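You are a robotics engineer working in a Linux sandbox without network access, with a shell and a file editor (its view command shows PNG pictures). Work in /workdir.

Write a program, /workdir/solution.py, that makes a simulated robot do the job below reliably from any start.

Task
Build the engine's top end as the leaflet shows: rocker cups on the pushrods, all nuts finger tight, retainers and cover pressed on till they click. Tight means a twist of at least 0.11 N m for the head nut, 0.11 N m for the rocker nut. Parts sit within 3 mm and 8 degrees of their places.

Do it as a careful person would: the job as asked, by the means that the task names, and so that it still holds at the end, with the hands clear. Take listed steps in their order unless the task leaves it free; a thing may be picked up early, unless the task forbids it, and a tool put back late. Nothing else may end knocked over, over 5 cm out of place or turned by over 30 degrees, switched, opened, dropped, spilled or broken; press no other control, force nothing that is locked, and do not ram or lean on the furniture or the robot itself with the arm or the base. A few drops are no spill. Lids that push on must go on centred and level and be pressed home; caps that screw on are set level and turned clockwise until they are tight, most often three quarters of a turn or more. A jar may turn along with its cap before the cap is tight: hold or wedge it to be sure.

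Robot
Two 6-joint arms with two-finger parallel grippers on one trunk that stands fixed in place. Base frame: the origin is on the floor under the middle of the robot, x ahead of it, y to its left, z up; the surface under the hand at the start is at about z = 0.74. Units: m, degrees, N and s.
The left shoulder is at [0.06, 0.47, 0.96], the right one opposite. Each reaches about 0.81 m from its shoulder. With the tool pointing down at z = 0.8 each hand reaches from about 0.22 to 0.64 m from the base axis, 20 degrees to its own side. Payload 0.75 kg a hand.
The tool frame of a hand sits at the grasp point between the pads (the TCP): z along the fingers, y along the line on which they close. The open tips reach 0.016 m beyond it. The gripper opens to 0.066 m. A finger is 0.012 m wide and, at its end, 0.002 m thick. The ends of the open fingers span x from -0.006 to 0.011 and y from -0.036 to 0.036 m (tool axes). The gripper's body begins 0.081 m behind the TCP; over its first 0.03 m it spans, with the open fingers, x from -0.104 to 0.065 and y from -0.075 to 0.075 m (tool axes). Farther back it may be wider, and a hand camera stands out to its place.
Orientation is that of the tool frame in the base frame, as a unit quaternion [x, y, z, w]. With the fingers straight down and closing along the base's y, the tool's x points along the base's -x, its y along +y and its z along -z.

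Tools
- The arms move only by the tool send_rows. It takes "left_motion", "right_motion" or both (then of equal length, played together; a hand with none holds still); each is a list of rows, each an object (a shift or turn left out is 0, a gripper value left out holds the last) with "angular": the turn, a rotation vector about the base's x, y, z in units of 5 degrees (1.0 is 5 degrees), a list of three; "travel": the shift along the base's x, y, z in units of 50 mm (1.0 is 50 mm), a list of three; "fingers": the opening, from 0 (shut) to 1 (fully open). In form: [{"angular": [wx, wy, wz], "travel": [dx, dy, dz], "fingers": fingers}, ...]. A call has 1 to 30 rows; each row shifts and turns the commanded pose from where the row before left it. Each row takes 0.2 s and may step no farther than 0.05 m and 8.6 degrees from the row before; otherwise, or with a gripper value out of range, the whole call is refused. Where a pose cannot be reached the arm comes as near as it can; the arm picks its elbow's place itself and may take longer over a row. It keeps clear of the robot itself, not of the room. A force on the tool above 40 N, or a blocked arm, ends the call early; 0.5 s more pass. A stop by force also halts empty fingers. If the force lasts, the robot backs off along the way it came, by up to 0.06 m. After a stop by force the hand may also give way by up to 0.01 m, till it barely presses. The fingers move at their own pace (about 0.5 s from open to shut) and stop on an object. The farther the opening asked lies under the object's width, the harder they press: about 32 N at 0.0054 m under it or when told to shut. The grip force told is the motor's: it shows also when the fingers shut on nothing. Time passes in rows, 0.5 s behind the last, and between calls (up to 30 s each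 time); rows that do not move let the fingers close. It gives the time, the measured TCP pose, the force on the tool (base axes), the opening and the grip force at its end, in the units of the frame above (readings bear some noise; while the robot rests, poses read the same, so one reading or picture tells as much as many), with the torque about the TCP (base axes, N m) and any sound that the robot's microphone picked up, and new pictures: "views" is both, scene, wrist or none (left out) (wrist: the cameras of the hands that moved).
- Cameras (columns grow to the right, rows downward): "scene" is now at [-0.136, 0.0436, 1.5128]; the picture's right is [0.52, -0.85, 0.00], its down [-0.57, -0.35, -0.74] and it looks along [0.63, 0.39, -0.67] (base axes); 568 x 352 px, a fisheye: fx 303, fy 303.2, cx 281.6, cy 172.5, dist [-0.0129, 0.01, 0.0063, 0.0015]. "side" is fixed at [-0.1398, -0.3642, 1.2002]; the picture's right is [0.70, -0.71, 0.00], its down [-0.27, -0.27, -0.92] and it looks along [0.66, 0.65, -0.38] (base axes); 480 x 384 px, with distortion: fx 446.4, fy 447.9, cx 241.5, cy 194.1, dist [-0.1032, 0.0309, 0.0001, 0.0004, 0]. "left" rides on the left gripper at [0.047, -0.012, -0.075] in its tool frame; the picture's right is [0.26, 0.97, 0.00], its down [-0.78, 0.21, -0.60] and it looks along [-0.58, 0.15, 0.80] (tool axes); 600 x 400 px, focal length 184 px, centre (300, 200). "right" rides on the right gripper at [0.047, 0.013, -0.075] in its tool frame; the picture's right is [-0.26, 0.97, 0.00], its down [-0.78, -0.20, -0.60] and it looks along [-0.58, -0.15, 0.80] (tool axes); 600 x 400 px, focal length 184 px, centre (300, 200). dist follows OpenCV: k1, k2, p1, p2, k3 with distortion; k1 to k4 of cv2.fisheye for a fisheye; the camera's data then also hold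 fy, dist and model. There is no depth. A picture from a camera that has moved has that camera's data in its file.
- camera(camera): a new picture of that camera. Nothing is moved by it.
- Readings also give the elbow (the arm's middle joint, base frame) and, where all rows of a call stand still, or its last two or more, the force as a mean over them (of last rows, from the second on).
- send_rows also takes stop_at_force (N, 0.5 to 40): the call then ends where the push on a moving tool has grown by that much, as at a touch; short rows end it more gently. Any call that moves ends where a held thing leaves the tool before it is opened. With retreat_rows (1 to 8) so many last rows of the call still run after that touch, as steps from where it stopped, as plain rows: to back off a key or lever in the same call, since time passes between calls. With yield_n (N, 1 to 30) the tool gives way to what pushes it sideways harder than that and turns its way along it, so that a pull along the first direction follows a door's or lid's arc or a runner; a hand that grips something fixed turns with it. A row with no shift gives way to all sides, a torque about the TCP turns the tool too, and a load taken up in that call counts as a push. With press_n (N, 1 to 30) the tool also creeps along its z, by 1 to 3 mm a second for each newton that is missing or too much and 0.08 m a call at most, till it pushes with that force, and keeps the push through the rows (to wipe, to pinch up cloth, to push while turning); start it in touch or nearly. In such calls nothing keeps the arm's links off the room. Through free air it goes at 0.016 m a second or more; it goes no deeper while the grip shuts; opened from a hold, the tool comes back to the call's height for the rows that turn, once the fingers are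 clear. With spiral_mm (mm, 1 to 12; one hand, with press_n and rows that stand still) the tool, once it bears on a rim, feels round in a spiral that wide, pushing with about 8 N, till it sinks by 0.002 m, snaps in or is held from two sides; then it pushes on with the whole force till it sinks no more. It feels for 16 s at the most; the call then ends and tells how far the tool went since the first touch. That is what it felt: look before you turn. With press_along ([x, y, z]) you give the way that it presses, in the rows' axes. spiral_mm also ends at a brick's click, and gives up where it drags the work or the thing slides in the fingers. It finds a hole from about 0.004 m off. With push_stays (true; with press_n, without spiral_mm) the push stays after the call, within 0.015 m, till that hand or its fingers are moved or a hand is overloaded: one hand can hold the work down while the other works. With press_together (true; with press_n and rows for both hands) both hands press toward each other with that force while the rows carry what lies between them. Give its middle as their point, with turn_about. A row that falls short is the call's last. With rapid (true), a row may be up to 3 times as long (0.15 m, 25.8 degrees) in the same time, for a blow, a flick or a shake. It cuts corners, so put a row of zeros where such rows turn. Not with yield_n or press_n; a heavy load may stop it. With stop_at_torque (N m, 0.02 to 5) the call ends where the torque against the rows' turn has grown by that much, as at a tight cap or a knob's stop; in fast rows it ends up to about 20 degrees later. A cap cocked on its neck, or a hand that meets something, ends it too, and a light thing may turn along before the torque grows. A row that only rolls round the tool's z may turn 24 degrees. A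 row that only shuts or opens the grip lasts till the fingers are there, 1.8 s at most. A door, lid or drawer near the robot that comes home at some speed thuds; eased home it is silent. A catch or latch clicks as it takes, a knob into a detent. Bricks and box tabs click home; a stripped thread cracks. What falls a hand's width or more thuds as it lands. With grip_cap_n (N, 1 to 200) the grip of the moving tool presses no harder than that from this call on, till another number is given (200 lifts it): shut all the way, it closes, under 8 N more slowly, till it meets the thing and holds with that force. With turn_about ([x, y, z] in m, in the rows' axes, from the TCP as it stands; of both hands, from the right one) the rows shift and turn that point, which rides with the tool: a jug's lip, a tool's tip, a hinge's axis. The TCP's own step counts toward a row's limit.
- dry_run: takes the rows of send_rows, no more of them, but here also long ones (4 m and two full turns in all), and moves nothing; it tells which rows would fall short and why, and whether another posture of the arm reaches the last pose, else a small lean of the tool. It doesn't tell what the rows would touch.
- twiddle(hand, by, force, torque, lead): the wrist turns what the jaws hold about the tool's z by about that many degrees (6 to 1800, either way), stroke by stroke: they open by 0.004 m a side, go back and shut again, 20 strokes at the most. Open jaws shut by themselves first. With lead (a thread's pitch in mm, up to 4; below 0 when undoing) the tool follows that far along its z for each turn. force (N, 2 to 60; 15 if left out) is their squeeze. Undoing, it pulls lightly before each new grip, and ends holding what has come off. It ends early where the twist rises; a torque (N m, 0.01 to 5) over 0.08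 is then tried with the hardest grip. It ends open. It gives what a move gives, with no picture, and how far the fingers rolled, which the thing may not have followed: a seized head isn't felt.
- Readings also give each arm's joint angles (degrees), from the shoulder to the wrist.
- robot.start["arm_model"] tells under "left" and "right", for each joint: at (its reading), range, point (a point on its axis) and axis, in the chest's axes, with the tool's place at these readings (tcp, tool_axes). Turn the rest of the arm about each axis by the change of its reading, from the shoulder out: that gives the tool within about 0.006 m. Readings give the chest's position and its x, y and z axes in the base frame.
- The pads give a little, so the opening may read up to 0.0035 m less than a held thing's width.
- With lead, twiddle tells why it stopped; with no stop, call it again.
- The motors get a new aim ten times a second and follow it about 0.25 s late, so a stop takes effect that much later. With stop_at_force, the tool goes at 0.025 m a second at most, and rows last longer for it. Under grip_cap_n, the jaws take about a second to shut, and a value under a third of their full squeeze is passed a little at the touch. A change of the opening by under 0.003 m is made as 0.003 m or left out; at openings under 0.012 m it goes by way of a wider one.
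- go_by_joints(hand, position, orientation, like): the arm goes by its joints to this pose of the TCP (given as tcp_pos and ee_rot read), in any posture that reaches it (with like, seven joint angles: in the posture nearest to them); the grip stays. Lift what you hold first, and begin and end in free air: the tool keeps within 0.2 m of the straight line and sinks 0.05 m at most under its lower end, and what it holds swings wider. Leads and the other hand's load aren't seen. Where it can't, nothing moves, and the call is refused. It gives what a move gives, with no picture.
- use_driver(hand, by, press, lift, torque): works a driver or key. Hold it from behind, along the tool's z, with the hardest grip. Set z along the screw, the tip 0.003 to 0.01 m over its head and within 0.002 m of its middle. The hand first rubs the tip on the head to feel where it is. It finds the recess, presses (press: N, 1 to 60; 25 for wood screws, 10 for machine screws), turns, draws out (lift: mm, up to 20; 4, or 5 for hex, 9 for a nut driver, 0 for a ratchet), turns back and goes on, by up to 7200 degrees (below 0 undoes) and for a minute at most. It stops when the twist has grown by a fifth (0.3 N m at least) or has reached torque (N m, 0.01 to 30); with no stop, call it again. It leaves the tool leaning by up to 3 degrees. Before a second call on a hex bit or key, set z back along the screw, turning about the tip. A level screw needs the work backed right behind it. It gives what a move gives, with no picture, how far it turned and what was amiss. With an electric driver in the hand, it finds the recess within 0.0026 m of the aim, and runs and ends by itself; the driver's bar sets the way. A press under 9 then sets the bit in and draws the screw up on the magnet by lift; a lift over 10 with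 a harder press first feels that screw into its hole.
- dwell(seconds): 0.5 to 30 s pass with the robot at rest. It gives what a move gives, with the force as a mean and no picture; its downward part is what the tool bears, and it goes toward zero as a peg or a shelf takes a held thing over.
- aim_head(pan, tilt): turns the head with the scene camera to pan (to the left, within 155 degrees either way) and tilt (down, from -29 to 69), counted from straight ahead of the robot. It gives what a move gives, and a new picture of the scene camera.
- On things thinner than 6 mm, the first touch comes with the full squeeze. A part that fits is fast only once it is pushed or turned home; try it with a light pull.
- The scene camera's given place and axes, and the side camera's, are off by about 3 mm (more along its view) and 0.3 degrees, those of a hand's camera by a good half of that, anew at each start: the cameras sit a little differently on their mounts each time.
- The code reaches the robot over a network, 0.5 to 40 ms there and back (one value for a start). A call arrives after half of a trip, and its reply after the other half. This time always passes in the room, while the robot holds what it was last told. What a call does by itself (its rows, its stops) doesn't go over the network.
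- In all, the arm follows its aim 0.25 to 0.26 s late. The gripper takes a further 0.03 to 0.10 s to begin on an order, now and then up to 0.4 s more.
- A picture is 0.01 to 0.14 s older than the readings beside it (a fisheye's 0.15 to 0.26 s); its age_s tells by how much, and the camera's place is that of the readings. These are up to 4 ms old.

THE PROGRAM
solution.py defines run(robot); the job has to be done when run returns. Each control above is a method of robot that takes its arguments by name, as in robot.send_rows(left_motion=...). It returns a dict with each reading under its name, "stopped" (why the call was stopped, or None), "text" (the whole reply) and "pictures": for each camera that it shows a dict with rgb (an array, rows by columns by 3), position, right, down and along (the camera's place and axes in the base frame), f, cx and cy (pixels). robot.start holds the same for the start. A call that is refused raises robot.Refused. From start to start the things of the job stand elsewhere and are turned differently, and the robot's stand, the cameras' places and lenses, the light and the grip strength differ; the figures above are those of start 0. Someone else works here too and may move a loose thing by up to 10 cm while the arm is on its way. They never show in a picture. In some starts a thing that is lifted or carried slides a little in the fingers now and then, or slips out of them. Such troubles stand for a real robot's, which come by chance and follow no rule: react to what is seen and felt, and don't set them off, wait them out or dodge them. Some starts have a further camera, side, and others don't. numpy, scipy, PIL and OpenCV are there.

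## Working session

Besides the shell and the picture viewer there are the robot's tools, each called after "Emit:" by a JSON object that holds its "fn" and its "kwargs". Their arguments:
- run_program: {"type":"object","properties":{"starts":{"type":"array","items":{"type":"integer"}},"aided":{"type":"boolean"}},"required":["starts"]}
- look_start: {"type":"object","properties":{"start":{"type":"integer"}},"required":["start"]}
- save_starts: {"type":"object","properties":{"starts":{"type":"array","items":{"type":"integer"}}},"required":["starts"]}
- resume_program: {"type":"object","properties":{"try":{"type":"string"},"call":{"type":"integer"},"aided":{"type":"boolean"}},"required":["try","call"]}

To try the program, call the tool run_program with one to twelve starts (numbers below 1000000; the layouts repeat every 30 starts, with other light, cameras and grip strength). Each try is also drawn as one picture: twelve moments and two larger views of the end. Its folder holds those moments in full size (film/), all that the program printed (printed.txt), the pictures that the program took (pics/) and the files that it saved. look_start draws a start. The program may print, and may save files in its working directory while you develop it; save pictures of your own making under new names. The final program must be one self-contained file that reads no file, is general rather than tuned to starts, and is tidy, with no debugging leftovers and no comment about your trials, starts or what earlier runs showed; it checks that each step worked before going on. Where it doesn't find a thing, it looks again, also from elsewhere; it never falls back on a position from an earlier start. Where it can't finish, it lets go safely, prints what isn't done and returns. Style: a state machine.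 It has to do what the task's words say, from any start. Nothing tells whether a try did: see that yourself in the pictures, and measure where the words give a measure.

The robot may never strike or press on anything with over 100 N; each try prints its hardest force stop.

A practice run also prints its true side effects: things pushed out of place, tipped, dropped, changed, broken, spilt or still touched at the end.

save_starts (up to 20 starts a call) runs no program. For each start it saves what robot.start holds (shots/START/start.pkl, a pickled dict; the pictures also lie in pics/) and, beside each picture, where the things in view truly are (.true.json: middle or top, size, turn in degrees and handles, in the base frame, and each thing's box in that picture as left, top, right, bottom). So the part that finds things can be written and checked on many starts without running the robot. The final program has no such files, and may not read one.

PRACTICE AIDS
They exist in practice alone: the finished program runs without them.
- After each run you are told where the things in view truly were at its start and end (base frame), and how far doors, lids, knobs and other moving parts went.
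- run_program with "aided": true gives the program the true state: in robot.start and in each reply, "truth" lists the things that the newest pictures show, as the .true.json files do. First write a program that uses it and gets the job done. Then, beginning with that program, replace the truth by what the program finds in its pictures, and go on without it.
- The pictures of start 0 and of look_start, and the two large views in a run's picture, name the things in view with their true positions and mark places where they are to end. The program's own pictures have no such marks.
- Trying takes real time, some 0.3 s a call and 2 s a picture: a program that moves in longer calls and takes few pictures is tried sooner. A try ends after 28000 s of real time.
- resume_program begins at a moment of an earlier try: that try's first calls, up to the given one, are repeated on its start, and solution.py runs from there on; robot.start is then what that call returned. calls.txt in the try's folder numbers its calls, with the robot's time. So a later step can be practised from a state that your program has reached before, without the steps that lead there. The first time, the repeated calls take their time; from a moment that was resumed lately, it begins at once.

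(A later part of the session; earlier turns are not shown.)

```bash
cd /workdir; cat src/f_world.py src/g_find.py
```

```text
# ------------------------------------------------------------------ where things are, and where the hand truly is

OFFSETS, SAGS, DRIFT, FLANGE, MOUNT = (slice(6 * i, 6 * i + 6) for i in range(5))
DRIFT_SIZE = np.radians([0.08, 0.08, 0.1, 0.2, 0.2, 0.25])
HAND = "hand"


class Thing:
    def __init__(self, kind, pose, parent, slot):
        self.kind = kind
        self.pose = pose          # in its parent's frame
        self.parent = parent      # a thing, HAND, or None for the room
        self.slot = slot          # of its pose's error in the filter
        self.watched = False      # fitted by itself, not as a piece of its parent
        self.shape = kind.shape
        self.support = None       # in the newest picture; None if it was hardly in view


def is_seen(thing):
    return (thing.support or 0.0) > 0.42


class World:
    """A Kalman filter over the errors of the arm's readings, the camera's mount and the poses of all things."""

    def __init__(self, chain, start):
        self.chain = chain
        tool = frame(np.array(start["left_tcp_pos"]) * 1000, Rotation.from_quat(start["left_ee_rot"]).as_matrix())
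        self.mount = inverse(tool) @ Picture(start["pictures"]["left"]).pose
        self.flange = np.eye(4)
        self.errors = np.zeros(18)
        self.spread = np.diag(np.r_[np.radians([1.2, 0.6, 0.8, 3.5, 2.5, 2.5]), np.radians([0.01, 0.3, 0.3, 0.6, 0.6, 0.01]), DRIFT_SIZE,
                                    0.5, 0.5, 0.5, np.radians([0.3, 0.3, 0.3]), 1, 1, 3, np.radians([0.12, 0.12, 0.12])] ** 2)
        self.things = []
        self.q = chain.rest

    def angle_errors(self, q):
        return self.errors[OFFSETS] + self.errors[SAGS] * self.chain.loads(q) + self.errors[DRIFT]

    def true_angles(self, q):
        return q + self.angle_errors(q)

    def tool(self, q=None):
        return self.chain.pose(self.true_angles(self.q if q is None else q)) @ self.flange

    def solve(self, pose, q=None):
        """The joint readings at which the tool truly has this pose, or None if there are none."""
        wanted = pose @ inverse(self.flange)
        if norm(wanted[:3, 3] - WRIST * wanted[:3, 2] - self.chain.shoulder) > REACH + 7:
            return None
        q = self.chain.seed(wanted) if q is None else self.true_angles(q)
        for _ in range(20):
            reached, motions = self.chain.forward(q)
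            step = np.linalg.solve(motions, difference(wanted, reached))
            q = q + step * min(1.0, 0.4 / (abs(step).max() + 1e-12))
            if abs(step).max() < 1e-4:
                q = q - self.angle_errors(q - self.angle_errors(q))
                inside = (q > self.chain.limits[:, 0] + 0.1).all() and (q < self.chain.limits[:, 1] - 0.1).all()
                return q if inside and q[2] > 18 * DEG else None
        return None

    def wrist_bend(self, pose):
        """The wrist is hard to steer where it is nearly straight."""
        q = self.solve(pose)
        return 0.0 if q is None else q[4]

    def arm_is_at(self, q):
        """The part of the arm's error that no model explains fades as the arm moves on, and new error grows."""
        keep = np.ones(len(self.spread))
        keep[DRIFT] = math.exp(-norm((q - self.q) * (1, 1, 1, 0.6, 0.6, 0.4)) / (30 * DEG) - 0.004)
        self.errors[DRIFT] *= keep[DRIFT]
        self.spread *= np.outer(keep, keep)
        self.spread[DRIFT, DRIFT] += np.diag((1 - keep[DRIFT] ** 2) * DRIFT_SIZE ** 2)
        self.q = q

    def add(self, kind, pose, parent=None):
        size = len(self.spread)
        self.spread = np.pad(self.spread, (0, 6))
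        self.things.append(Thing(kind, pose, parent, slice(size, size + 6)))
        return self.things[-1]

    def loosen(self, thing, motions):
        self.spread[thing.slot, thing.slot] += motions @ motions.T

    def put(self, thing, parent, pose, motions):
        """Forgets where a thing was."""
        thing.parent, thing.pose = parent, pose
        self.spread[thing.slot, :] = self.spread[:, thing.slot] = 0
        self.loosen(thing, motions)

    def pose(self, thing):
        if thing is None:
            return np.eye(4)
        return self.tool() if thing == HAND else self.pose(thing.parent) @ thing.pose

    def slopes(self, thing):
        """How each unknown of the filter moves a thing (base frame, about its origin)."""
        if thing is None:
            return np.zeros((6, len(self.spread)))
        if thing != HAND:
            slopes = self.slopes(thing.parent)
            slopes[:, thing.slot] += adjoint(self.pose(thing))
            return slopes
        pose, motions = self.chain.forward(self.true_angles(self.q))
        slopes = self.slopes(None)
        slopes[:, OFFSETS] = slopes[:, DRIFT] = adjoint(frame(pose[:3, 3])) @ motions
        slopes[:, SAGS] = slopes[:, OFFSETS] * self.chain.loads(self.q)
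        slopes[:, FLANGE] = adjoint(pose @ self.flange)
        return slopes

    def hand_over(self, thing, parent):
        """From now on the thing goes with another parent."""
        pose = self.pose(thing)
        change = np.eye(len(self.spread))
        change[thing.slot] = adjoint(inverse(pose)) @ (self.slopes(thing) - self.slopes(parent))
        self.spread = change @ self.spread @ change.T
        thing.parent, thing.pose = parent, inverse(self.pose(parent)) @ pose

    def correct(self, change):
        self.errors += change[:18]
        self.flange, self.mount = moved(self.flange, change[FLANGE]), moved(self.mount, change[MOUNT])
        for thing in self.things:
            thing.pose = moved(thing.pose, change[thing.slot])

    def tell(self, slopes, misses, sigmas):
        """Takes in what is known without a picture: slopes times the unknowns should come to misses."""
        gain = self.spread @ slopes.T @ np.linalg.inv(slopes @ self.spread @ slopes.T + np.diag(np.square(sigmas)))
        self.correct(gain @ misses)
        self.spread -= gain @ slopes @ self.spread

    def family(self, thing):
        """The shape of a thing with all that is fitted along with it."""
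        shape = Shape().add(thing.shape)
        for child in self.things:
            if child.parent is thing and not child.watched:
                shape.add(self.family(child), child.pose)
        return shape

    def camera(self):
        return self.tool() @ self.mount

    def observe(self, picture, thing, shape, screens=(), least=0.45, blur=(0.12, 0.06), count=4):
        """Fits a thing in a picture of the hand's camera, and learns from it if the picture bears it out."""
        pose, camera = self.pose(thing), self.camera()
        slopes = self.slopes(thing) - self.slopes(HAND)
        slopes[:, MOUNT] -= adjoint(camera)
        slopes = adjoint(inverse(pose)) @ slopes
        floor = slack(*blur, inverse(pose) @ self.tool()) if thing is None else slack(*blur)
        motions = np.linalg.cholesky(slopes @ self.spread @ slopes.T + floor @ floor.T)
        fit = picture.fit(shape, inverse(camera) @ pose, motions, screens, count)
        if fit.support > least:
            gain = self.spread @ slopes.T @ np.linalg.inv(motions).T
            self.correct(gain @ fit.offset)
            self.spread -= gain @ (np.eye(6) - fit.spread) @ gain.T
            self.spread = (self.spread + self.spread.T) / 2
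        return fit

    def mask_fingers(self, picture, gap):
        for points in both_sides(FINGER, gap) + both_sides(KNUCKLE, gap):
            picture.cover(carry(inverse(self.mount), points), 1)

    def screens(self, thing, shapes):
        back = inverse(self.camera())
        return [(shape, back @ self.pose(other)) for other, shape in shapes.items() if other is not thing]

    def shapes(self):
        return {thing: self.family(thing) for thing in self.things if thing.watched}

    def length_in_view(self, picture, thing, shapes, tool):
        """How much of a thing's outline the hand's camera would see from this pose of the tool, in pixels."""
        def in_camera(other):
            carried = other.parent == HAND
            return inverse(self.mount) @ other.pose if carried else inverse(tool @ self.mount) @ self.pose(other)

        screens = [(shape, in_camera(other)) for other, shape in shapes.items() if other is not thing]
        return np.minimum(picture.outline(shapes[thing], in_camera(thing), screens)[2], 4).sum()

    def allow_slip(self, picture, thing, shapes):
        """A part may slide down between the pads or, more rarely, swing round in them; the picture tells whether it has."""
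        guess, screens = inverse(self.mount) @ thing.pose, self.screens(thing, shapes)
        pivot = inverse(thing.pose) @ flat(3, 0, 10)
        slide = slack((0.2, 0.2, 2.5), 0.3, frame(axes=self.pose(thing)[:3, :3].T))
        swing = slack((3, 0.3, 3), (1, 7, 1), pivot)
        stay, angles = picture.fit(thing.shape, guess, slack(0.3, 0.5), screens, 0), np.radians([0, -20, 20, -40, 40])
        if stay.support > 0.35:
            picture, angles = picture.without(screens, (thing.shape, guess)), [0.0]
            stay = picture.fit(thing.shape, guess, slack(0.3, 0.5), screens, 0)
        trials = [(guess @ pivot @ frame(axes=spin((0, angle, 0))) @ inverse(pivot), swing, 0.22) for angle in angles]
        bar, ways = stay.evidence, None
        for start, motions, margin in [(guess, slide, 0.13)] + trials:
            fit = picture.fit(thing.shape, start, motions, screens, 6)
            gain = fit.evidence - margin * max(stay.length, 60)
            if fit.support > 0.36 + margin and gain > bar:
                thing.pose, ways, bar = self.mount @ fit.pose, motions, gain
        if ways is not None:
            self.loosen(thing, ways / 4)
        self.loosen(thing, slide / 10)

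    def reconsider(self, picture, thing, pose, motions, margin):
        """Takes a thing to be at another pose, if the picture bears that out better by margin."""
        fit = picture.fit(thing.shape, inverse(self.camera()) @ pose, motions, self.screens(thing, self.shapes()))
        if fit.length < 25 or fit.support < max(0.45, (thing.support or 0) + margin):
            return False
        self.put(thing, thing.parent, inverse(self.pose(thing.parent)) @ self.camera() @ fit.pose, motions / 2)
        thing.support = fit.support
        return True

    def sight_rod(self, picture, thing):
        """A pushrod swings easily between the pads, and only its ends show by how much."""
        self.loosen(thing, np.c_[slack((0, 0, 2), 0), slack((0.4, 0.2, 0), (0.5, 5, 0), inverse(thing.pose) @ flat(3, 0, 7))])
        return self.observe(picture, thing, ROD_ENDS, self.screens(thing, self.shapes()), count=10)

    def study(self, picture, gap):
        """Fits all watched things in a picture of the hand's camera, the best seen first."""
        self.mask_fingers(picture, gap)
        shapes = self.shapes()
        lengths = {thing: self.length_in_view(picture, thing, shapes, self.tool()) for thing in shapes}
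        for thing in sorted(shapes, key=lambda t: -lengths[t]):
            thing.support = None
            if lengths[thing] > (150 if thing.kind.tints else 25):
                if thing.parent == HAND:
                    self.allow_slip(picture, thing, shapes)
                thing.support = self.observe(picture, thing, shapes[thing], self.screens(thing, shapes)).support

    def pinch(self, thing):
        """The shutting pads draw a part to their middle and square it up."""
        self.hand_over(thing, HAND)
        kind = thing.kind
        spot = np.r_[kind.at[:2], min(kind.low + 5, kind.height)]
        self.loosen(thing, slack((0.4, 5, 0.4), (5, 1.0, 5 if kind.period else 0.1), frame(spot, thing.pose[:3, :3].T)))
        for _ in range(2):
            closing, ways = thing.pose[1, :3], [UP]
            if kind.closings:
                ways.append(np.cross(UP, min((spin(c * DEG * UP)[:, 0] for c in kind.closings), key=lambda v: v @ closing)))
            slopes = np.zeros((1 + len(ways), len(self.spread)))
            slopes[:, thing.slot] = [np.r_[closing, np.cross(spot, closing)]] + [np.r_[0, 0, 0, np.cross(way, closing)] for way in ways]
            misses = [-carry(thing.pose, spot)[1]] + [-closing @ way for way in ways]
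            self.tell(slopes, np.array(misses), [0.25] + [0.7 * DEG] * len(ways))
# ------------------------------------------------------------------ finding the big things from afar

WORK_AREA = np.mgrid[120:860:8.0, -350:950:8.0, TABLE:TABLE + 1].reshape(3, -1).T


def table_places(picture, camera, tints):
    """The places of the work area that lie within the outline of the table's top."""
    green = sample(tints["table"], picture.project(carry(inverse(camera), WORK_AREA))[:, None])[:, 0] > 0.6
    grid = green.reshape(len(np.unique(WORK_AREA[:, 0])), -1).astype(np.uint8)
    grid = cv2.morphologyEx(grid, cv2.MORPH_OPEN, np.ones((4, 4), np.uint8))
    if not grid.any():
        return WORK_AREA
    patches = cv2.connectedComponents(grid)[1]
    sizes = np.bincount(patches[patches > 0])
    grid = (sizes[patches] > sizes.max() / 12).astype(np.uint8)
    cv2.fillConvexPoly(grid, cv2.convexHull(cv2.findNonZero(grid)), 1)
    return WORK_AREA[cv2.erode(grid, np.ones((5, 5), np.uint8)).ravel() > 0]


def colour_peaks(picture, camera, tints, kind, places, count):
    """The places, out of a list, round which the picture shows the colours of a kind of thing."""
    back, score = inverse(camera), np.zeros(len(places))
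    for name, points, weight in kind.tints:
        where = picture.project(carry(back, places[:, None] + points + kind.rest * UP))
        score += weight * sample(tints[name] * picture.free, where).mean(1)
    peaks = []
    while len(peaks) < count and score.max() > 0.2:
        peaks.append((places[score.argmax()] + kind.rest * UP, score.max()))
        score[norm(places - places[score.argmax()], axis=1) < 45] = 0
    return peaks


def find_from_afar(picture, camera, tints, kind, shape, screens, places):
    """The pose of a big thing that stands somewhere on the table, and how well the picture bears it out."""
    back, best = inverse(camera), (None, 0.0)
    centred = Shape().add(shape, flat(*-kind.at[:2] * (kind is TRAY)))
    peaks = colour_peaks(picture, camera, tints, kind, places, 14)
    for rank, (place, score) in enumerate(peaks):
        if best[1] > 0.4 and (rank > 2 or score < 0.7 * peaks[0][1]):
            break
        size = np.ptp(shape.edges[:, :2], axis=0).max()
        yaws = np.arange(-120 * DEG, -60 * DEG, 0.03) if kind is LEAFLET else np.arange(0, kind.period, 14 / size)
        for _, pose in picture.sweep(centred, camera, frame(place), 150 if kind is LEAFLET else 0.1 * size + 12, 3 + size / 150, yaws)[:6]:
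            fit = picture.fit(centred, back @ pose, slack((3, 3, 1), (0, 0, 3)), screens, 1)
            if fit.support > best[1]:
                pose = camera @ fit.pose @ flat(*-kind.at[:2] * (kind is TRAY))
                best = flat(*pose[:2, 3], TABLE + kind.rest, heading(pose)), fit.support
    return best


def find_nearby(world, picture, thing, around, span):
    """The pose of a thing that stands upright somewhere round a place, and how well the hand's picture bears it out."""
    kind, camera, room = thing.kind, world.camera(), Room(world, [thing])
    back, screens = inverse(camera), []
    for other in world.things:
        if other is not thing and other.kind is not LEAFLET:
            screens.append((other.shape, back @ world.pose(other)))
            if not other.kind.tints:
                picture.cover(carry(screens[-1][1], other.kind.skin), 1)
    size = np.ptp(kind.skin[:, :2], axis=0).max()
    yaws = np.arange(0, kind.period, min(7 / size, 0.35)) if kind.period else [0.0]
    if kind.tints:
        yaws = [yaw for yaw in yaws if abs(wrap(yaw, kind.period)) < 50 * DEG]
    tile, found = 20 + size / 8, []
    for dx, dy in np.mgrid[-span:span + tile:2 * tile, -span:span + tile:2 * tile].reshape(2, -1).T:
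        for level in (TABLE + kind.rest, TABLE + TRAY.rest)[:1 if kind.tints else 2]:
            guess = flat(around[0, 3] + dx, around[1, 3] + dy, level, heading(around))
            if math.hypot(dx, dy) < span + tile and (guess[:3, 3] - camera[:3, 3]) @ camera[:3, 2] > 40:
                found += picture.sweep(kind.shape, camera, guess, tile, 1.3 + size / 80, yaws)[:2]
    best = (None, 0.0)
    for _, pose in sorted(found, key=lambda f: -f[0])[:25]:
        fit = picture.fit(kind.shape, back @ pose, slack((1.5, 1.5, 0.3), (0, 0, 4)), screens, 1)
        whole = np.minimum(picture.outline(kind.shape, fit.pose, anywhere=True)[2], 4).sum()
        pose, score = camera @ fit.pose, fit.support * min(1.0, fit.length / (0.6 * whole + 1))
        if score > best[1] and (kind.tints or room.stands_free(kind, pose)):
            best = pose, score
    return best
```

```bash
cd /workdir; cat src/h_hand.py src/i_survey.py src/j_plan.py
```

```text
# ------------------------------------------------------------------ moving the hand among the things


class Trouble(Exception):
    """A step did not work out."""


class Room:
    """All that the hand may run into."""

    def __init__(self, world, without=()):
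        self.items = [(thing.kind.shape, inverse(world.pose(thing)), norm(thing.kind.skin, axis=1).max())
                      for thing in world.things if thing.parent != HAND and thing not in without]

    def clearance(self, points, sizes=0.0, enough=30.0):
        sizes = np.broadcast_to(sizes, len(points))
        least = min(enough, (points[:, 2] - TABLE - sizes).min())
        for shape, back, radius in self.items:
            local = carry(back, points)
            near = norm(local, axis=1) - sizes < radius + least
            if near.any():
                least = min(least, (shape.distance(local[near]) - sizes[near]).min())
        return least

    def stands_free(self, kind, pose):
        """Whether a thing at pose rests on something and runs into nothing."""
        return self.clearance(carry(raised(pose, 3.5), kind.skin)) > -2.0 and self.clearance(pose[None, :3, 3]) < 2.5


class Hand:
    """The left hand: it goes to true poses, and looks."""

    def __init__(self, robot):
        self.robot = robot
        self.arm = Arm(robot)
        self.world = World(self.arm.chain, robot.start)
        self.picture = None

    @property
    def held(self):
        return next((thing for thing in self.world.things if thing.parent == HAND), None)

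    def bear(self, weight):
        """A change of the payload bends the arm in a way that the readings do not show."""
        change = weight - self.arm.stiction.payload
        self.world.spread[OFFSETS, OFFSETS] += np.diag(np.radians([0.005, 0.03, 0.03, 0.06, 0.06, 0.02]) * change) ** 2
        self.arm.stiction.payload = weight

    def note(self, look):
        """Takes in the arm's newest reply."""
        self.world.arm_is_at(self.arm.q)
        if look:
            data = self.arm.reply.get("pictures", {}).get("left") or self.robot.camera(camera="left")["pictures"]["left"]
            self.picture = Picture(data)
            self.world.study(self.picture, self.arm.gap)

    def look(self):
        self.arm.reply.pop("pictures", None)
        self.note(True)

    def follow(self, path, opening=None, look=False, free=True):
        done = self.arm.follow(path, opening, look, free)
        if self.held and self.arm.gap < self.held.kind.width - 4.5:
            self.note(False)
            raise Trouble(f"the {self.held.kind.name} has left the fingers")
        self.note(look)
        return done

    def fingers(self, opening, look=False, **options):
        self.arm.fingers(opening, look, **options)
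        self.note(look)

    def straight_path(self, start, goal, q, step):
        change = difference(goal, start)
        count = int(max(norm(change[:3]) / step, norm(change[3:]) / (6 * DEG))) + 1
        path = []
        for share in np.arange(1, count + 1) / count:
            q = self.world.solve(nudged(start, share * change), q)
            if q is None:
                return None
            path.append(q)
        return path

    def line(self, goal, step=8.0, point=(0, 0, TIP), still=0.7, **options):
        """Goes straight to goal. Wrist joints that would turn by less than `still` degrees stay at rest, since they
        move in jerks; the arm's big joints then bring the given point of the tool to its place."""
        world, now = self.world, self.arm.q
        path = self.straight_path(world.tool(), goal, now, step)
        if path is None:
            raise Trouble("a pose is out of reach")
        resting = abs(path[-1] - now) < np.radians([0, 0, 0, still, still, still])
        for q in path:
            wanted = carry(world.tool(q), point)
            q[resting] = now[resting]
            for _ in range(2):
                pose, motions = world.chain.forward(world.true_angles(q))
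                place = carry(pose @ world.flange, point)
                slope = motions[:3, :3] + np.cross(motions[3:, :3].T, place - pose[:3, 3]).T
                q[:3] += np.linalg.solve(slope.T @ slope + 25 * np.eye(3), slope.T @ (wanted - place))
        path = np.array(path)
        idle = abs(path - now).max(0) < 0.025 * DEG
        path[:, idle] = now[idle]
        return self.follow(path, **options)

    def home_in(self, goal, beside, above, tries=4, step=3.0, point=(0, 0, TIP), free=True):
        """Goes to a goal that each new picture corrects, till a point of the tool is near enough to its place."""
        for _ in range(tries):
            self.line(goal(), step, point, look=True, free=free)
            miss = carry(self.world.tool(), point) - carry(goal(), point)
            if norm(miss[:2]) < beside and abs(miss[2]) < above:
                return True
        return False

    def drawn_in(self, pose):
        """The pose, drawn toward the shoulder as far as it takes to reach it."""
        away = pose[:3, 3] - WRIST * pose[:3, 2] - self.world.chain.shoulder
        allowed = math.sqrt(max((REACH - 16) ** 2 - away[2] ** 2, 0))
        return frame(pose[:3, 3] - unit(away * (1, 1, 0)) * max(0.0, norm(away[:2]) - allowed), pose[:3, :3])

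    def body(self, gaps):
        points, sizes = (np.concatenate(part) for part in zip(*[hand_points(gap) for gap in gaps]))
        if self.held:
            skin = carry(self.held.pose, self.held.kind.skin)
            points, sizes = np.r_[points, skin], np.r_[sizes, np.zeros(len(skin))]
        return points, sizes

    def travel(self, goal, opening=None, look=True):
        """Goes to goal over everything: up, across and down, no higher than it has to."""
        world, room = self.world, Room(self.world)
        start, first, last = world.tool(), self.arm.q, world.solve(goal)
        if last is None:
            raise Trouble("a pose is out of reach")
        points, sizes = self.body([self.arm.gap] if opening is None else np.linspace(self.arm.gap, opening, 3))

        def clearance(q):
            return room.clearance(carry(world.tool(q), points), sizes)

        ends, best = (clearance(first), clearance(last)), (-1e9, None)
        low, high = sorted((start[2, 3], goal[2, 3]))
        for level in [low] + list(np.arange(high, max(high, TABLE + 340) + 1, 20)):
            corners = [first]
            for pose, q in ((start, first), (goal, last)):
                corners.append(world.solve(self.drawn_in(raised(pose, level - pose[2, 3])), q) if level > pose[2, 3] + 1 else q)
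            if any(q is None for q in corners):
                continue
            path, way = self.timed(corners + [last])
            wanted = np.minimum(18, np.minimum(ends[0] - 1.5 + 0.25 * way, ends[1] - 1.5 + 0.25 * (way[-1] - way)))
            spare = min(clearance(q) - need for q, need in zip(path, wanted))
            if spare > best[0]:
                best = spare, path
            if spare > 0:
                break
        if best[0] < -12:
            raise Trouble("there is no free way")
        if not self.follow(best[1], opening, look):
            raise Trouble("the arm was stopped on its way")

    def view(self, thing, stances, opening=None):
        """Goes to the one of these poses from which a thing is seen best, and looks."""
        world, room, shapes = self.world, Room(self.world), self.world.shapes()
        points, sizes = self.body([opening or self.arm.gap])
        stances = [tool for tool in stances if world.solve(tool) is not None and room.clearance(carry(tool, points), sizes) > 14]
        if stances:
            self.travel(max(stances, key=lambda tool: world.length_in_view(self.picture, thing, shapes, tool)), opening)
        return bool(stances)

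    def timed(self, corners):
        """Rows through a list of joint angles, slow at the corners; and the way covered at each row."""
        path, way = [], [0.0]
        for a, b in zip(corners, corners[1:]):
            change = difference(self.world.chain.pose(b), self.world.chain.pose(a))
            length = max(norm(change[:3]), 4.0 * abs(b - a).max() / DEG)
            if length > 0.5:
                count = int(length / 24 + 2.2)
                shares = (1 - np.cos(np.arange(1, count + 1) * math.pi / count)) / 2
                path += [a + share * (b - a) for share in shares]
                way += list(way[-1] + shares * length)
        return (path, np.array(way[1:])) if path else ([corners[-1]], np.zeros(1))
# ------------------------------------------------------------------ looking for things

RIGHT_REST = (300.0, -480.0, 1030.0)
LOOKOUT = frame((290, 500, 1080), pointing(0))
HEAD_AIMS = ((28, 48), (40, 52), (15, 44))


def stances_round(place, distances, heights, tilts):
    """Poses of the tool all round a place, with the camera looking toward it."""
    return [frame(place + height * UP - distance * spin(yaw * UP)[:, 0], pointing(yaw, tilt * DEG))
            for yaw in np.radians(range(-150, 151, 30)) for distance in distances for height in heights for tilt in tilts]


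class Scout:
    """Finds the big things with the head's camera, and all else with the hand's."""

    def __init__(self, robot, hand):
        self.robot, self.hand, self.world = robot, hand, hand.world

    def clear_view(self):
        """Parks the right arm, which has no part in the work, and lifts the left one out of the head's view."""
        arm, reply = self.hand.arm, self.robot.start
        for _ in range(4):
            shift = np.array(RIGHT_REST) - np.array(reply["right_tcp_pos"]) * 1000
            count = int(norm(shift) / 30)
            if count:
                reply = arm.take(self.robot.send_rows(right_motion=[{"travel": (shift / (count + 1) / 50).tolist()}] * (count + 1), views="none"))
        arm.relax()
        self.hand.note(False)
        self.hand.follow(self.hand.timed([arm.q, self.world.solve(LOOKOUT)])[0], OPEN)

    def find_big(self, things):
        """Looks for big things on the table, from three aims of the head if need be. Returns those not found."""
        world, missing = self.world, list(things)
        for pan, tilt in HEAD_AIMS:
            picture = Picture(self.robot.aim_head(pan=pan, tilt=tilt)["pictures"]["scene"])
            back = inverse(picture.pose)
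            tints = picture.tints(carry(back, WORK_AREA[abs(WORK_AREA[:, :2] - (450, 350)).max(1) < 220]))
            places = table_places(picture, picture.pose, tints)
            places = places[norm((places - world.chain.shoulder)[:, :2], axis=1) < REACH + WRIST]
            for thing in list(missing):
                for other in world.things:
                    if other.kind.tints and other.parent is None and other not in missing:
                        picture.cover(carry(back @ other.pose, other.kind.skin), 1)
                pose, support = find_from_afar(picture, picture.pose, tints, thing.kind, world.family(thing), (), places)
                if support > 0.3:
                    world.put(thing, None, pose, slack((6, 6, 1), (0.1, 0.1, 1.5)))
                    missing.remove(thing)
            if not missing:
                break
        return missing

    def find_kit(self):
        world, kit = self.world, {}
        for kind in (BLOCK, TRAY, GASKET, COVER, LEAFLET, CYLINDER_HEAD):
            kit[kind] = [world.add(kind, np.eye(4))]
            kit[kind][0].watched = kind is not LEAFLET
        big = list(world.things)
        for kind, places in TRAY_PLACES.items():
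            kit[kind] = [world.add(kind, flat(x, y), kit[TRAY][0]) for x, y in places]
        for thing in self.find_big(big):
            if thing.kind is not LEAFLET:
                raise Trouble(f"the {thing.kind.name} is nowhere to be seen")
            world.things.remove(thing)
        cover = kit[COVER][0]
        if abs(wrap(heading(cover.pose) - heading(kit[BLOCK][0].pose))) > 90 * DEG:
            cover.pose = cover.pose @ flat(yaw=math.pi)
        return kit

    def gauge_arm(self, kit):
        """Learns where the fingers are in the hand's picture, and how the arm's readings err."""
        world, hand = self.world, self.hand
        block, tray = world.pose(kit[BLOCK][0])[:3, 3], carry(world.pose(kit[TRAY][0]), (0, 60, 0))
        world.observe(Picture(self.robot.camera(camera="left")["pictures"]["left"]), HAND, finger_shape(hand.arm.gap), least=0.3)
        hand.travel(frame((block[0] - 30, block[1], TABLE + 300), pointing(0)), look=False)
        picture = Picture(self.robot.camera(camera="left")["pictures"]["left"])
        world.mask_fingers(picture, hand.arm.gap)
        everything = Shape()
        for thing, shape in world.shapes().items():
            everything.add(shape, world.pose(thing))
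        world.observe(picture, None, everything, least=0.25, blur=(4, 0.5), count=10)
        world.study(picture, hand.arm.gap)
        for (x, y, _), height, yaw, tilt in ((block, 230, -70, 5), (tray, 170, -40, 20), (block, 200, 50, 15), (block, 170, 0, 0)):
            goal = hand.drawn_in(frame((x, y, TABLE + height), pointing(yaw * DEG, tilt * DEG)))
            if world.solve(goal) is not None:
                hand.travel(goal)

    def turned_round(self, thing):
        """From afar a big thing looks much the same either way round; the hand's picture decides."""
        pose = self.world.pose(thing) @ flat(yaw=math.pi)
        return self.world.reconsider(self.hand.picture, thing, pose, slack((5, 5, 1), (0.5, 0.5, 2)), 0.05)

    def find_again(self, thing, likely):
        """Looks for a thing that is not where it was thought to be, first at the likely poses."""
        world, hand = self.world, self.hand
        around = world.pose(thing)
        for yaw in (None, 0, 70, -70, 140, -140):
            if yaw is not None:
                toward = math.atan2(*(around[:2, 3] - world.chain.shoulder[:2])[::-1]) + yaw * DEG
                place = np.r_[around[:2, 3], TABLE + 130] - 20 * spin(toward * UP)[:, 0]
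                if not hand.view(thing, [hand.drawn_in(frame(place + height * UP, pointing(toward))) for height in (0, 40, 80)], OPEN):
                    continue
            if is_seen(thing) or any(world.reconsider(hand.picture, thing, pose, slack((1.5, 1.5, 1), (1, 1, 4)), 0.1) for pose in likely):
                return
            pose, score = find_nearby(world, hand.picture, thing, around, 105)
            if score > 0.45:
                world.put(thing, thing.parent, inverse(world.pose(thing.parent)) @ pose, slack((2, 2, 0.2), (0.2, 0.2, 6)))
                return
            if thing.kind.tints:
                hand.travel(LOOKOUT, look=False)
                if not self.find_big([thing]):
                    return
        raise Trouble(f"the {thing.kind.name} is nowhere to be seen")
# ------------------------------------------------------------------ choosing grips


def grip_pose(kind, pose, axes, rake=0.0):
    """The tool's pose for taking a thing at pose; with rake, the thing lies that far off the middle of the fingers."""
    tool = frame(carry(pose, kind.at) - axes @ (kind.pinch + (0, rake, 0)), axes)
    lowest = carry(tool, np.concatenate(both_sides(TIP_CORNERS, kind.width + 2 * abs(rake))))[:, 2].min()
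    return raised(tool, pose[2, 3] + kind.low - lowest)


def reach(world, tool):
    return norm(tool[:3, 3] - WRIST * tool[:3, 2] - world.chain.shoulder)


def lever(world, tool):
    """How far out the weight of the hand and its load acts on the shoulder."""
    return norm((tool[:3, 3] - 0.63 * WRIST * tool[:3, 2] - world.chain.shoulder)[:2])


def stance_cost(world, room, tool, opening, rise):
    """How awkward it is to come down by `rise` to this pose of the tool; None if it cannot be done."""
    if max(reach(world, tool), reach(world, raised(tool, rise))) > REACH + 8:
        return None
    q, above = world.solve(tool), world.solve(raised(tool, rise))
    if q is None or above is None or min(q[2], above[2]) < 30 * DEG or abs(q[4]) < 10 * DEG:
        return None
    points, sizes = hand_points(opening)
    clear = [room.clearance(carry(raised(tool, height), points), sizes, 10) for height in (0, 6, 18)]
    if min(clear) < -1.5:
        return None
    return (3 * max(0.0, 1 - min(clear)) + 0.4 * max(0.0, 7 - min(clear[1:])) + (q[5] / (80 * DEG)) ** 2
            + (q[3] / (50 * DEG)) ** 2 + max(0.0, 45 - q[2] / DEG) / 10)


class Grip:
    def __init__(self, thing, yaw, tilt, roll, rake):
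        self.kind, self.yaw, self.tilt, self.roll, self.rake = thing.kind, yaw, tilt, roll, rake
        self.opening = min(OPEN, thing.kind.width + thing.kind.spare + 2 * abs(rake))

    def tool(self, pose, above=0.0):
        """Round things are gripped at a yaw in the room, all others at a yaw of their own."""
        yaw = self.yaw + (heading(pose) if self.kind.closings else 0.0)
        return raised(grip_pose(self.kind, pose, pointing(yaw, self.tilt, self.roll), self.rake), above)


def choose_grip(world, thing, tilts, target, rise):
    """The handiest grip on a thing; if a target is given, the same grip must serve there too."""
    kind, pose, room = thing.kind, world.pose(thing), Room(world, [thing] + [other for other in world.things if other.kind is STAND and thing.kind is GASKET])
    yaws = np.radians([c - 90 for c in kind.closings] if kind.closings else range(-180, 180, 12))
    best = (math.inf, None)
    for rake, roll in ((0, 0), (9, 0), (-9, 0), (18, 0), (-18, 0), (18, 8), (-18, -8), (18, -8), (-18, 8)):
        for tilt in tilts:
            for yaw in yaws:
                cost = abs(tilt - kind.tilt) / 8 + abs(rake) / 3 + abs(roll) + 3 * bool(kind.pitch and tilt)
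                grip = Grip(thing, yaw, tilt * DEG, roll * DEG, rake)
                stances = [grip.tool(pose)] + ([] if target is None else [target @ inverse(pose) @ grip.tool(pose)])
                for tool, opening in zip(stances, (grip.opening, kind.width + 8)):
                    more = stance_cost(world, room, tool, opening, rise) if cost < best[0] else None
                    cost = math.inf if more is None else cost + more
                if cost < best[0]:
                    best = cost, grip
        if kind is not ROCKER:
            break
    return best[1]
```

```bash
cd /workdir; cat src/k_work.py
```

```text
# ------------------------------------------------------------------ the work

TIGHT = 0.11        # N m
LIFTABLE = 435.0    # the longest lever at which the shoulder lifts the cylinder head
TRIES = 10


class Job:
    """One part and its seat, which is given in the frame of the thing that it goes on."""

    def __init__(self, thing, base, seat, gates, stop):
        self.thing, self.kind, self.base, self.seat = thing, thing.kind, base, seat
        self.gates = gates    # the heights over its seat at which the part meets a stud or a hole
        self.stop = stop      # the height to which the hand lowers it
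        self.yaw = 0.0
        self.bias = (0, 0)    # how far beside its seat it is aimed
        self.home = None      # where it was picked up
        self.fast = not (self.kind.pitch or self.kind.clicks)
        self.tries = 0
        self.idle = []        # the wrist's twist while the nut runs freely
        self.strokes = 0


def list_jobs(kit):
    block, head = kit[BLOCK][0], kit[CYLINDER_HEAD][0]
    steps = [(DOWEL, block, DOWEL_HOLES, -8.0, (8.0,), -1.5),
             (GASKET, block, [(0, 0)], 0.0, (STUD, 12.0), 4.5),
             (CYLINDER_HEAD, block, [(0, 0)], 2.0, (STUD - 2, 10.0), -3.0),
             (HEAD_NUT, block, STUDS, HEAD + 2, (STUD - HEAD - 2,), 7.2),
             (SPRING, head, VALVES, HEAD + 5.4, (32.1, 7.0), -1.0),
             (RETAINER, head, VALVES, HEAD + 27.8, (9.7,), 0.0),
             (PUSHROD, head, PUSHROD_HOLES, -37.5, (HEAD + 42.9, 39.5), -1.0),
             (ROCKER, head, ROCKER_STUDS, HEAD + 39.0, (18.9,), -1.0),
             (ROCKER_NUT, head, ROCKER_STUDS, HEAD + 51.5, (6.4,), 6.3),
             (COVER, head, [(0, 0)], HEAD, (68.0, 6.5), -1.0)]
    return [Job(thing, base, flat(x, y, z), gates, stop)
            for kind, base, places, z, gates, stop in steps for thing, (x, y) in zip(kit[kind], places)]


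def likeliest(misses):
    """Where to aim next, after a part has landed on a rim at each of these offsets from its seat."""
    grid = np.mgrid[-2:2.1:0.2, -2:2.1:0.2].reshape(2, -1).T
    odds = np.exp(-(grid ** 2).sum(1) / 0.8)
    for miss in misses:
        odds *= 1 - 0.7 * np.exp(-((grid - miss) ** 2).sum(1) / 0.8)
    return grid[odds.argmax()]


class Builder:
    """The state machine. Each state is a method that does one step, checks it, and names the next state."""

    def __init__(self, robot):
        self.robot = robot
        self.hand = Hand(robot)
        self.arm, self.world = self.hand.arm, self.hand.world
        self.scout = Scout(robot, self.hand)
        self.jobs, self.job = [], None
        self.state = "survey"

    def step(self):
        try:
            self.state = getattr(self, self.state)()
        except (Trouble, self.robot.Refused) as trouble:
            print(f"{self.state}: {trouble}")
            if self.job is None or self.state in ("give_up", "finish"):
                self.state = "report"
            else:
                self.job.tries += 1
                self.state = "recover" if self.job.tries < TRIES else "give_up"

    # what the states share

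    def seat(self):
        return self.world.pose(self.job.base) @ self.job.seat

    def offset(self):
        """The part's pose, seen from its seat."""
        return inverse(self.seat()) @ self.world.pose(self.job.thing)

    def height(self):
        return self.offset()[2, 3]

    def aside(self):
        return norm(self.offset()[:2, 3])

    def aim(self, height):
        """The tool's pose that holds the part at this height over its seat."""
        return self.seat() @ flat(*self.job.bias, height, self.job.yaw) @ inverse(self.job.thing.pose)

    def is_threaded(self):
        """Whether the part sits on its stud or in its hole, however far down."""
        return self.aside() < 3.5 and self.height() < self.job.gates[0] + 1.5 and lean(self.offset()) < 12 * DEG

    def is_home(self):
        turn = abs(heading(self.offset())) if self.job.kind.keyed else 0.0
        return is_seen(self.job.thing) and self.aside() < 2.5 and self.height() < 2.8 and max(lean(self.offset()), turn) < 7 * DEG

    def move_part(self, height, free=False):
        self.hand.line(self.aim(height), 3.0, self.job.thing.pose[:3, 3], look=True, free=free)

    def line_up(self, height, within, free=True):
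        return self.hand.home_in(lambda: self.aim(height), within, 2.0, 5, point=self.job.thing.pose[:3, 3], free=free)

    def sink(self, goal, stride=12.0):
        """Lowers the part in strides; tells whether it got near the goal."""
        while True:
            start = self.height()
            self.move_part(max(goal, start - stride))
            if self.height() < goal + 2.5:
                return True
            if self.height() > start - 1.3:
                return False

    def feel(self):
        """Lets the part find its way off a rim."""
        self.arm.spiral()
        self.shaken()
        self.hand.look()

    def shaken(self, share=1.0):
        """The block stands loose, and may shift when it is pushed."""
        self.world.loosen(self.block, share * slack((0.5, 0.5, 0.02), (0.01, 0.01, 0.3)))

    def shut(self):
        kind = self.job.kind
        self.hand.fingers(0, grip_cap_n=kind.force)
        if not -3.6 < self.arm.gap - kind.width < 2.2:
            raise Trouble(f"the fingers missed the {kind.name}")

    def withdraw(self, spare=22.0):
        """Draws the open fingers up till they are over the part."""
        world, thing = self.world, self.job.thing
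        top = carry(world.pose(thing), thing.kind.skin)[:, 2].max()
        rise = np.clip(top + spare - carry(world.tool(), (0, 0, TIP))[2], 5, 90)
        self.hand.line(self.hand.drawn_in(raised(world.tool(), rise)), 6.0, look=True, free=False)

    # the states

    def survey(self):
        self.scout.clear_view()
        kit = self.scout.find_kit()
        self.scout.gauge_arm(kit)
        self.block, self.tray = kit[BLOCK][0], kit[TRAY][0]
        self.scout.turned_round(self.block)
        self.jobs = list_jobs(kit)
        return "next"

    def next(self):
        if not self.jobs:
            return "finish"
        self.job = self.jobs[0]
        thing = self.job.thing
        if not thing.watched:
            thing.watched = True
            self.world.loosen(thing, slack((0.7, 0.7, 0.1), (0.2, 0.2, 1)))
        return "approach"

    def approach(self):
        """Brings the open fingers over the part, and makes sure that it is there."""
        job, hand, world, thing, kind = self.job, self.hand, self.world, self.job.thing, self.job.kind
        planned, threaded = world.pose(thing), self.is_threaded()
        keyed = kind.keyed and not threaded
        tilts = [0] if kind.pitch and threaded else range(0, 52, 4)
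        self.grip = choose_grip(world, thing, tilts, raised(self.seat(), max(job.stop, 0)) if keyed else None, kind.rise)
        if self.grip is None:
            raise Trouble(f"there is no way to grip the {kind.name}")
        hand.travel(self.grip.tool(world.pose(thing), kind.height - kind.low + 30), self.grip.opening)
        if kind.tints and kind is not COVER and not threaded and self.scout.turned_round(thing):
            return "approach"
        if not is_seen(thing):
            return "search"
        change = difference(world.pose(thing), planned)
        return "approach" if norm(change[:3]) > 12 or kind.closings and norm(change[3:]) > 12 * DEG else "grasp"

    def search(self):
        self.job.tries += 1
        if self.job.tries >= TRIES:
            return "give_up"
        self.scout.find_again(self.job.thing, [self.seat() @ flat(yaw=self.job.yaw)] + [self.job.home] * (self.job.home is not None))
        return "approach"

    def grasp(self):
        job, hand, world, thing, kind = self.job, self.hand, self.world, self.job.thing, self.job.kind
        hand.home_in(lambda: self.grip.tool(world.pose(thing), kind.height - kind.low + 5), 2.2, 3.0, 3, 8.0)
        if thing.support is not None and thing.support < 0.25:
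            self.withdraw(40)
            return "search"
        hand.home_in(lambda: self.grip.tool(world.pose(thing)), 1.6, 1.3, 3, 4.0, free=False)
        threaded = self.is_threaded()
        if kind.pitch and threaded:
            return "screw"
        self.shut()
        job.home = job.home if threaded else world.pose(thing)
        world.pinch(thing)
        self.clicks = self.arm.clicks
        if threaded:
            job.yaw = heading(self.offset()) if not kind.period else 0.0
            return "insert"
        return "lift"

    def lift(self):
        job, hand, world = self.job, self.hand, self.world
        if job.kind.weight:
            self.slide_nearer(LIFTABLE - 20 * job.tries)
        start = world.tool()
        hand.bear(job.kind.weight)
        hand.line(raised(start, job.kind.rise), 5.0, look=True, free=False)
        world.loosen(self.tray, slack((0.2, 0.2, 0.01), (0.01, 0.01, 0.05)))
        if world.tool()[2, 3] < start[2, 3] + job.kind.rise / 2:
            hand.bear(0.0)
            hand.line(start, 5.0, look=True, free=False)
            job.tries += 1
            return "lift" if job.tries < TRIES else "give_up"
        if job.kind is GASKET and job.home[2, 3] < TABLE + 30 and not any(t.kind is STAND for t in world.things):
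            world.add(STAND, job.home)
        return "carry"

    def slide_nearer(self, limit):
        """The shoulder cannot lift the cylinder head from far out, so it is first slid inward over the table."""
        hand, world = self.hand, self.world
        room, (points, sizes) = Room(world), hand.body([self.arm.gap])
        for _ in range(3):
            start = world.tool()
            best, inward = (lever(world, start) - 5, None), unit((world.chain.shoulder - start[:3, 3]) * (1, 1, 0))
            if best[0] < limit - 5:
                return
            for bearing in np.radians(range(-75, 76, 15)):
                for distance in range(6, 130, 6):
                    tool = frame(start[:3, 3] + distance * spin(bearing * UP) @ inward, start[:3, :3])
                    q = world.solve(tool, self.arm.q)
                    if q is None or abs(q[4]) < 7 * DEG or room.clearance(carry(raised(tool, 8), points), sizes) < 4:
                        break
                    cost = max(lever(world, tool), limit - 12) + 0.03 * distance
                    best = min(best, (cost, tool), key=lambda pair: pair[0])
            if best[1] is None:
                return
            hand.line(best[1], 4.0, look=True, free=False)

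    def carry(self):
        job, hand, world, kind = self.job, self.hand, self.world, self.job.kind
        room, best, job.bias = Room(world), (math.inf, None), (0, 0)
        for job.yaw in [0.0] if kind.keyed else np.radians(range(0, 360, 10)):
            cost = stance_cost(world, room, self.aim(max(job.stop, 0)), kind.width + 8, job.gates[0] + 10)
            if cost is not None and kind is PUSHROD:
                back = inverse(world.pose(job.base))
                eye = (back @ self.aim(job.gates[0] + 15) @ world.mount)[:3, 3]
                cost += 3 * job.base.shape.hides(eye, carry(job.seat, [(0, 0, job.gates[0] + 15)]), 2.0)[0]
            if cost is not None and cost < best[0]:
                best = cost, job.yaw
        if best[1] is None:
            raise Trouble(f"the hand does not fit where the {kind.name} goes")
        job.yaw = best[1]
        hover = self.aim(job.gates[0] + 22)
        if kind is CYLINDER_HEAD:
            beside = [frame(hover[:3, 3] + distance * spin(bearing * UP)[:, 0], hover[:3, :3])
                      for distance in (110, 150) for bearing in np.radians(range(0, 360, 20))]
            hand.view(job.base, [tool for tool in beside if lever(world, tool) < LIFTABLE and abs(world.wrist_bend(tool)) > 10 * DEG])
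        hand.travel(self.aim(job.gates[0] + 22))
        if job.base.support is not None and job.base.support < 0.25:
            raise Trouble(f"the {job.base.kind.name} is not where it was")
        return "start_nut" if kind.pitch else "insert"

    def insert(self):
        job = self.job
        for gate in job.gates:
            if self.height() > gate - 2.5 and job.kind is PUSHROD and gate == job.gates[0]:
                self.feed_rod(gate)
            elif self.height() > gate - 2.5:
                self.pass_gate(gate, gate == job.gates[0])
        near = max(job.stop, 0) + (4.5 if job.kind.clicks else 3)
        if not self.sink(job.stop) and self.height() > near:
            self.feel()
            if self.height() > near:
                raise Trouble(f"the {job.kind.name} does not go home")
        return "press" if job.kind.clicks else "release"

    def pass_gate(self, gate, first):
        """Gets the part over the tip of a stud, or into the mouth of a hole. A hard push on the rim would swing it
        round between the pads, so it is rather lifted and aimed anew."""
        job, misses = self.job, []
        within = 2.5 if first and job.kind is COVER else 0.6
        if not first and self.height() > gate + 5:
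            self.sink(gate + 3)
        for attempt in range(8):
            if first or attempt or self.aside() > 1.0:
                self.line_up(gate + 3, within, first)
            misses.append(self.offset()[:2, 3])
            if self.sink(max(gate - 6, job.stop), 8.0 if job.kind.tints else 4.0) or self.height() < gate - 3:
                return
            if attempt % 4 == 3:
                self.feel()
                if self.height() < gate - 3:
                    return
            if lean(self.offset()) > 10 * DEG:
                raise Trouble(f"the {job.kind.name} has swung round in the fingers")
            job.bias = likeliest(misses)
        raise Trouble(f"the {job.kind.name} does not go on")

    def feed_rod(self, gate):
        """A pushrod that is pushed beside its hole skids off, so it goes down by steps that hardly press."""
        for _ in range(6):
            if self.height() < gate + 15:
                self.move_part(gate + 22)
            self.world.sight_rod(self.hand.picture, self.job.thing)
            self.line_up(gate + 9, 1.5)
            self.line_up(gate + 4, 0.8)
            stalls = 0
            while stalls < 2 and self.aside() < (1.6 if self.height() > gate - 2 else 3.0):
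                start = self.height()
                self.move_part(start - 3.5)
                stalls += self.height() > start - 1.3
                if self.height() < gate - 7:
                    return
        raise Trouble("the pushrod does not find its hole")

    def start_nut(self):
        """Sets a nut on the tip of its stud."""
        job = self.job
        for _ in range(6):
            self.line_up(job.gates[0] + 2.2, 0.6)
            self.move_part(job.stop - 2.0)
            if self.height() > job.stop + 1.0:
                self.move_part(job.stop - 3.0)
            if self.aside() < 0.85 and self.height() < job.stop + 1.2:
                upright = lean(inverse(self.seat()) @ self.world.tool() @ frame(axes=pointing(0))) < 3.5 * DEG
                return "screw" if upright and abs(job.thing.pose[0, 3]) < 2.5 else "release"
        raise Trouble(f"the {job.kind.name} does not sit on its stud")

    def over_nut(self):
        """The upright pose of the tool, nearest to the present one, that grips the nut by two flats."""
        pose, yaw = self.world.pose(self.job.thing), facing(self.world.tool())
        return grip_pose(self.job.kind, pose, pointing(yaw + wrap(heading(pose) - yaw, 60 * DEG)))

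    def take_nut(self):
        if not self.hand.held:
            miss = difference(self.world.tool(), self.over_nut())
            if norm(miss[:2]) > 1.0 or abs(miss[2]) > 1.5 or norm(miss[3:5]) > 2 * DEG or abs(miss[5]) > 7 * DEG:
                self.hand.home_in(self.over_nut, 1.0, 1.5, 3, free=False)
            self.shut()

    def leave_nut(self, height):
        job = self.job
        pose = job.seat @ flat(z=max(height, 0.0), yaw=facing(self.world.tool()) - heading(self.seat()))
        self.world.put(job.thing, job.base, pose, slack((0.15, 0.15, 0.8), (0.3, 0.3, 14)))
        self.shaken(0.4)

    def roll_limit(self, way):
        """How far the last joint can turn one way before the hand's body meets something."""
        room, q = Room(self.world), self.arm.q.copy()
        while way * q[5] < 150 * DEG and room.clearance(carry(self.world.tool(q + way * np.eye(6)[5] * 0.2), BODY)) > 12:
            q[5] += way * 5 * DEG
        return q[5]

    def screw(self):
        """One stroke: the fingers roll the nut on, let go of it and roll back."""
        job, arm, kind = self.job, self.arm, self.job.kind
        self.take_nut()
        height, first, high = min(self.height(), job.stop), arm.q[5], self.roll_limit(1)
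        free = arm.roll(self.roll_limit(-1), kind.pitch, stop_at_torque=0.08)
        job.idle += [arm.twist()] * free
        self.hand.note(False)
        self.leave_nut(height - kind.pitch * (first - arm.q[5]) / (2 * math.pi))
        arm.roll(high - (high - arm.aim[5]) % (60 * DEG), opening=kind.width + 9, look=True)
        self.hand.note(True)
        job.strokes += 1
        if not free and self.height() < 2.0:
            return "tighten"
        if job.strokes % 14 == 0:
            raise Trouble(f"the {kind.name} does not run down")
        return "screw"

    def tighten(self):
        """Turns the nut on by small steps, till the wrist feels well over the twist asked for or the pads give way."""
        job, arm = self.job, self.arm
        self.take_nut()
        idle, gap, twists, best = max(np.median(job.idle or [0.04]), 0.0), arm.gap, [0.0], 0.0
        while len(twists) < 32 and best < 1.6 * TIGHT and arm.gap < gap + 0.7:
            arm.roll(arm.aim[5] - 2.5 * DEG)
            twists.append(arm.twist() - idle)
            best = np.mean(twists[-2:])
        job.fast = best > 1.25 * TIGHT
        self.hand.note(False)
        self.leave_nut(0.0)
        self.hand.fingers(job.kind.width + 9, look=not job.fast)
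        if not job.fast:
            job.tries += 1
            return "screw" if job.tries < TRIES else "give_up"
        self.withdraw()
        return "check"

    def press(self):
        if self.arm.clicks == self.clicks:
            self.arm.press(32)
        self.job.fast = self.arm.clicks > self.clicks
        self.shaken()
        self.hand.note(False)
        return "release"

    def release(self):
        job, hand = self.job, self.hand
        self.world.hand_over(job.thing, job.base)
        self.world.loosen(job.thing, slack((0.7, 0.7, 3.0 if job.kind is GASKET else 1.2), 0.7 if job.kind.tints else 2))
        if job.kind.weight:
            hand.bear(0.0)
            self.arm.relax()
        self.shaken()
        hand.fingers(min(OPEN, job.kind.width + 9))
        self.withdraw()
        return "check"

    def check(self):
        """Looks whether the part has stayed in its place."""
        job, world, thing, kind = self.job, self.world, self.job.thing, self.job.kind
        for again in (False, True):
            if again and not is_seen(thing):
                self.hand.view(thing, stances_round(self.seat()[:3, 3] + kind.height * UP, (0, 30), (45, 70), (0, 15)))
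            if job.fast and not self.is_home():
                seat = self.seat() @ flat(yaw=0.0 if kind.keyed else heading(self.offset()))
                world.reconsider(self.hand.picture, thing, seat, slack((0.4, 0.4, 0.8), (1, 1, 2)), -0.08)
        if not is_seen(thing):
            return "search"
        if job.fast and self.is_home():
            if kind is CYLINDER_HEAD:
                world.put(thing, job.base, job.seat, slack((0.4, 0.4, 0.4), (0.1, 0.1, 0.3)))
            else:
                world.put(thing, job.base, job.seat @ flat(yaw=heading(self.offset())), slack(0.1, 0.1))
                thing.watched = False
            self.jobs.pop(0)
            return "next"
        if kind.pitch and not job.fast and self.is_threaded():
            job.tries += 1
            return "approach" if job.tries < TRIES else "give_up"
        raise Trouble(f"the {kind.name} is not home")

    def recover(self):
        """Gets the hand back into free air, with the part or without it."""
        job, hand, world, thing = self.job, self.hand, self.world, self.job.thing
        self.arm.relax()
        hand.note(False)
        if hand.held and self.arm.gap > job.kind.width - 4.5:
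            rise = job.gates[0] + 12 - self.height() if self.aside() < 15 else 15.0
            hand.line(raised(world.tool(), max(rise, 3.0)), 5.0, look=True, free=False)
            return "carry"
        if hand.held:
            world.hand_over(thing, None)
            world.loosen(thing, slack(3, 5))
            hand.bear(0.0)
            hand.fingers(OPEN, look=True)
            return "search"
        hand.fingers(min(OPEN, job.kind.width + job.kind.spare))
        self.withdraw()
        return "approach"

    def give_up(self):
        """Puts back what the hand holds, or leaves it where it is guided."""
        job, hand, world = self.job, self.hand, self.world
        if hand.held:
            if not self.is_threaded():
                hand.travel(raised(job.home, job.kind.rise) @ inverse(job.thing.pose))
                for height in (job.kind.rise / 2, 0.0):
                    hand.home_in(lambda: raised(job.home, height) @ inverse(job.thing.pose), 1.0, 2.0, 3, free=False)
            world.hand_over(job.thing, None)
            hand.bear(0.0)
            self.arm.relax()
            hand.fingers(min(OPEN, job.kind.width + 9))
            self.withdraw()
        return "finish"

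    def finish(self):
        self.hand.travel(LOOKOUT, look=False)
        return "report"

    def report(self):
        if self.job is None:
            print("Not done: nothing has been fitted.")
        elif self.jobs:
            print("Not done:", ", ".join(job.kind.name for job in self.jobs))
        else:
            print("The top end is built.")
        return None


def run(robot):
    builder = Builder(robot)
    while builder.state:
        builder.step()
```

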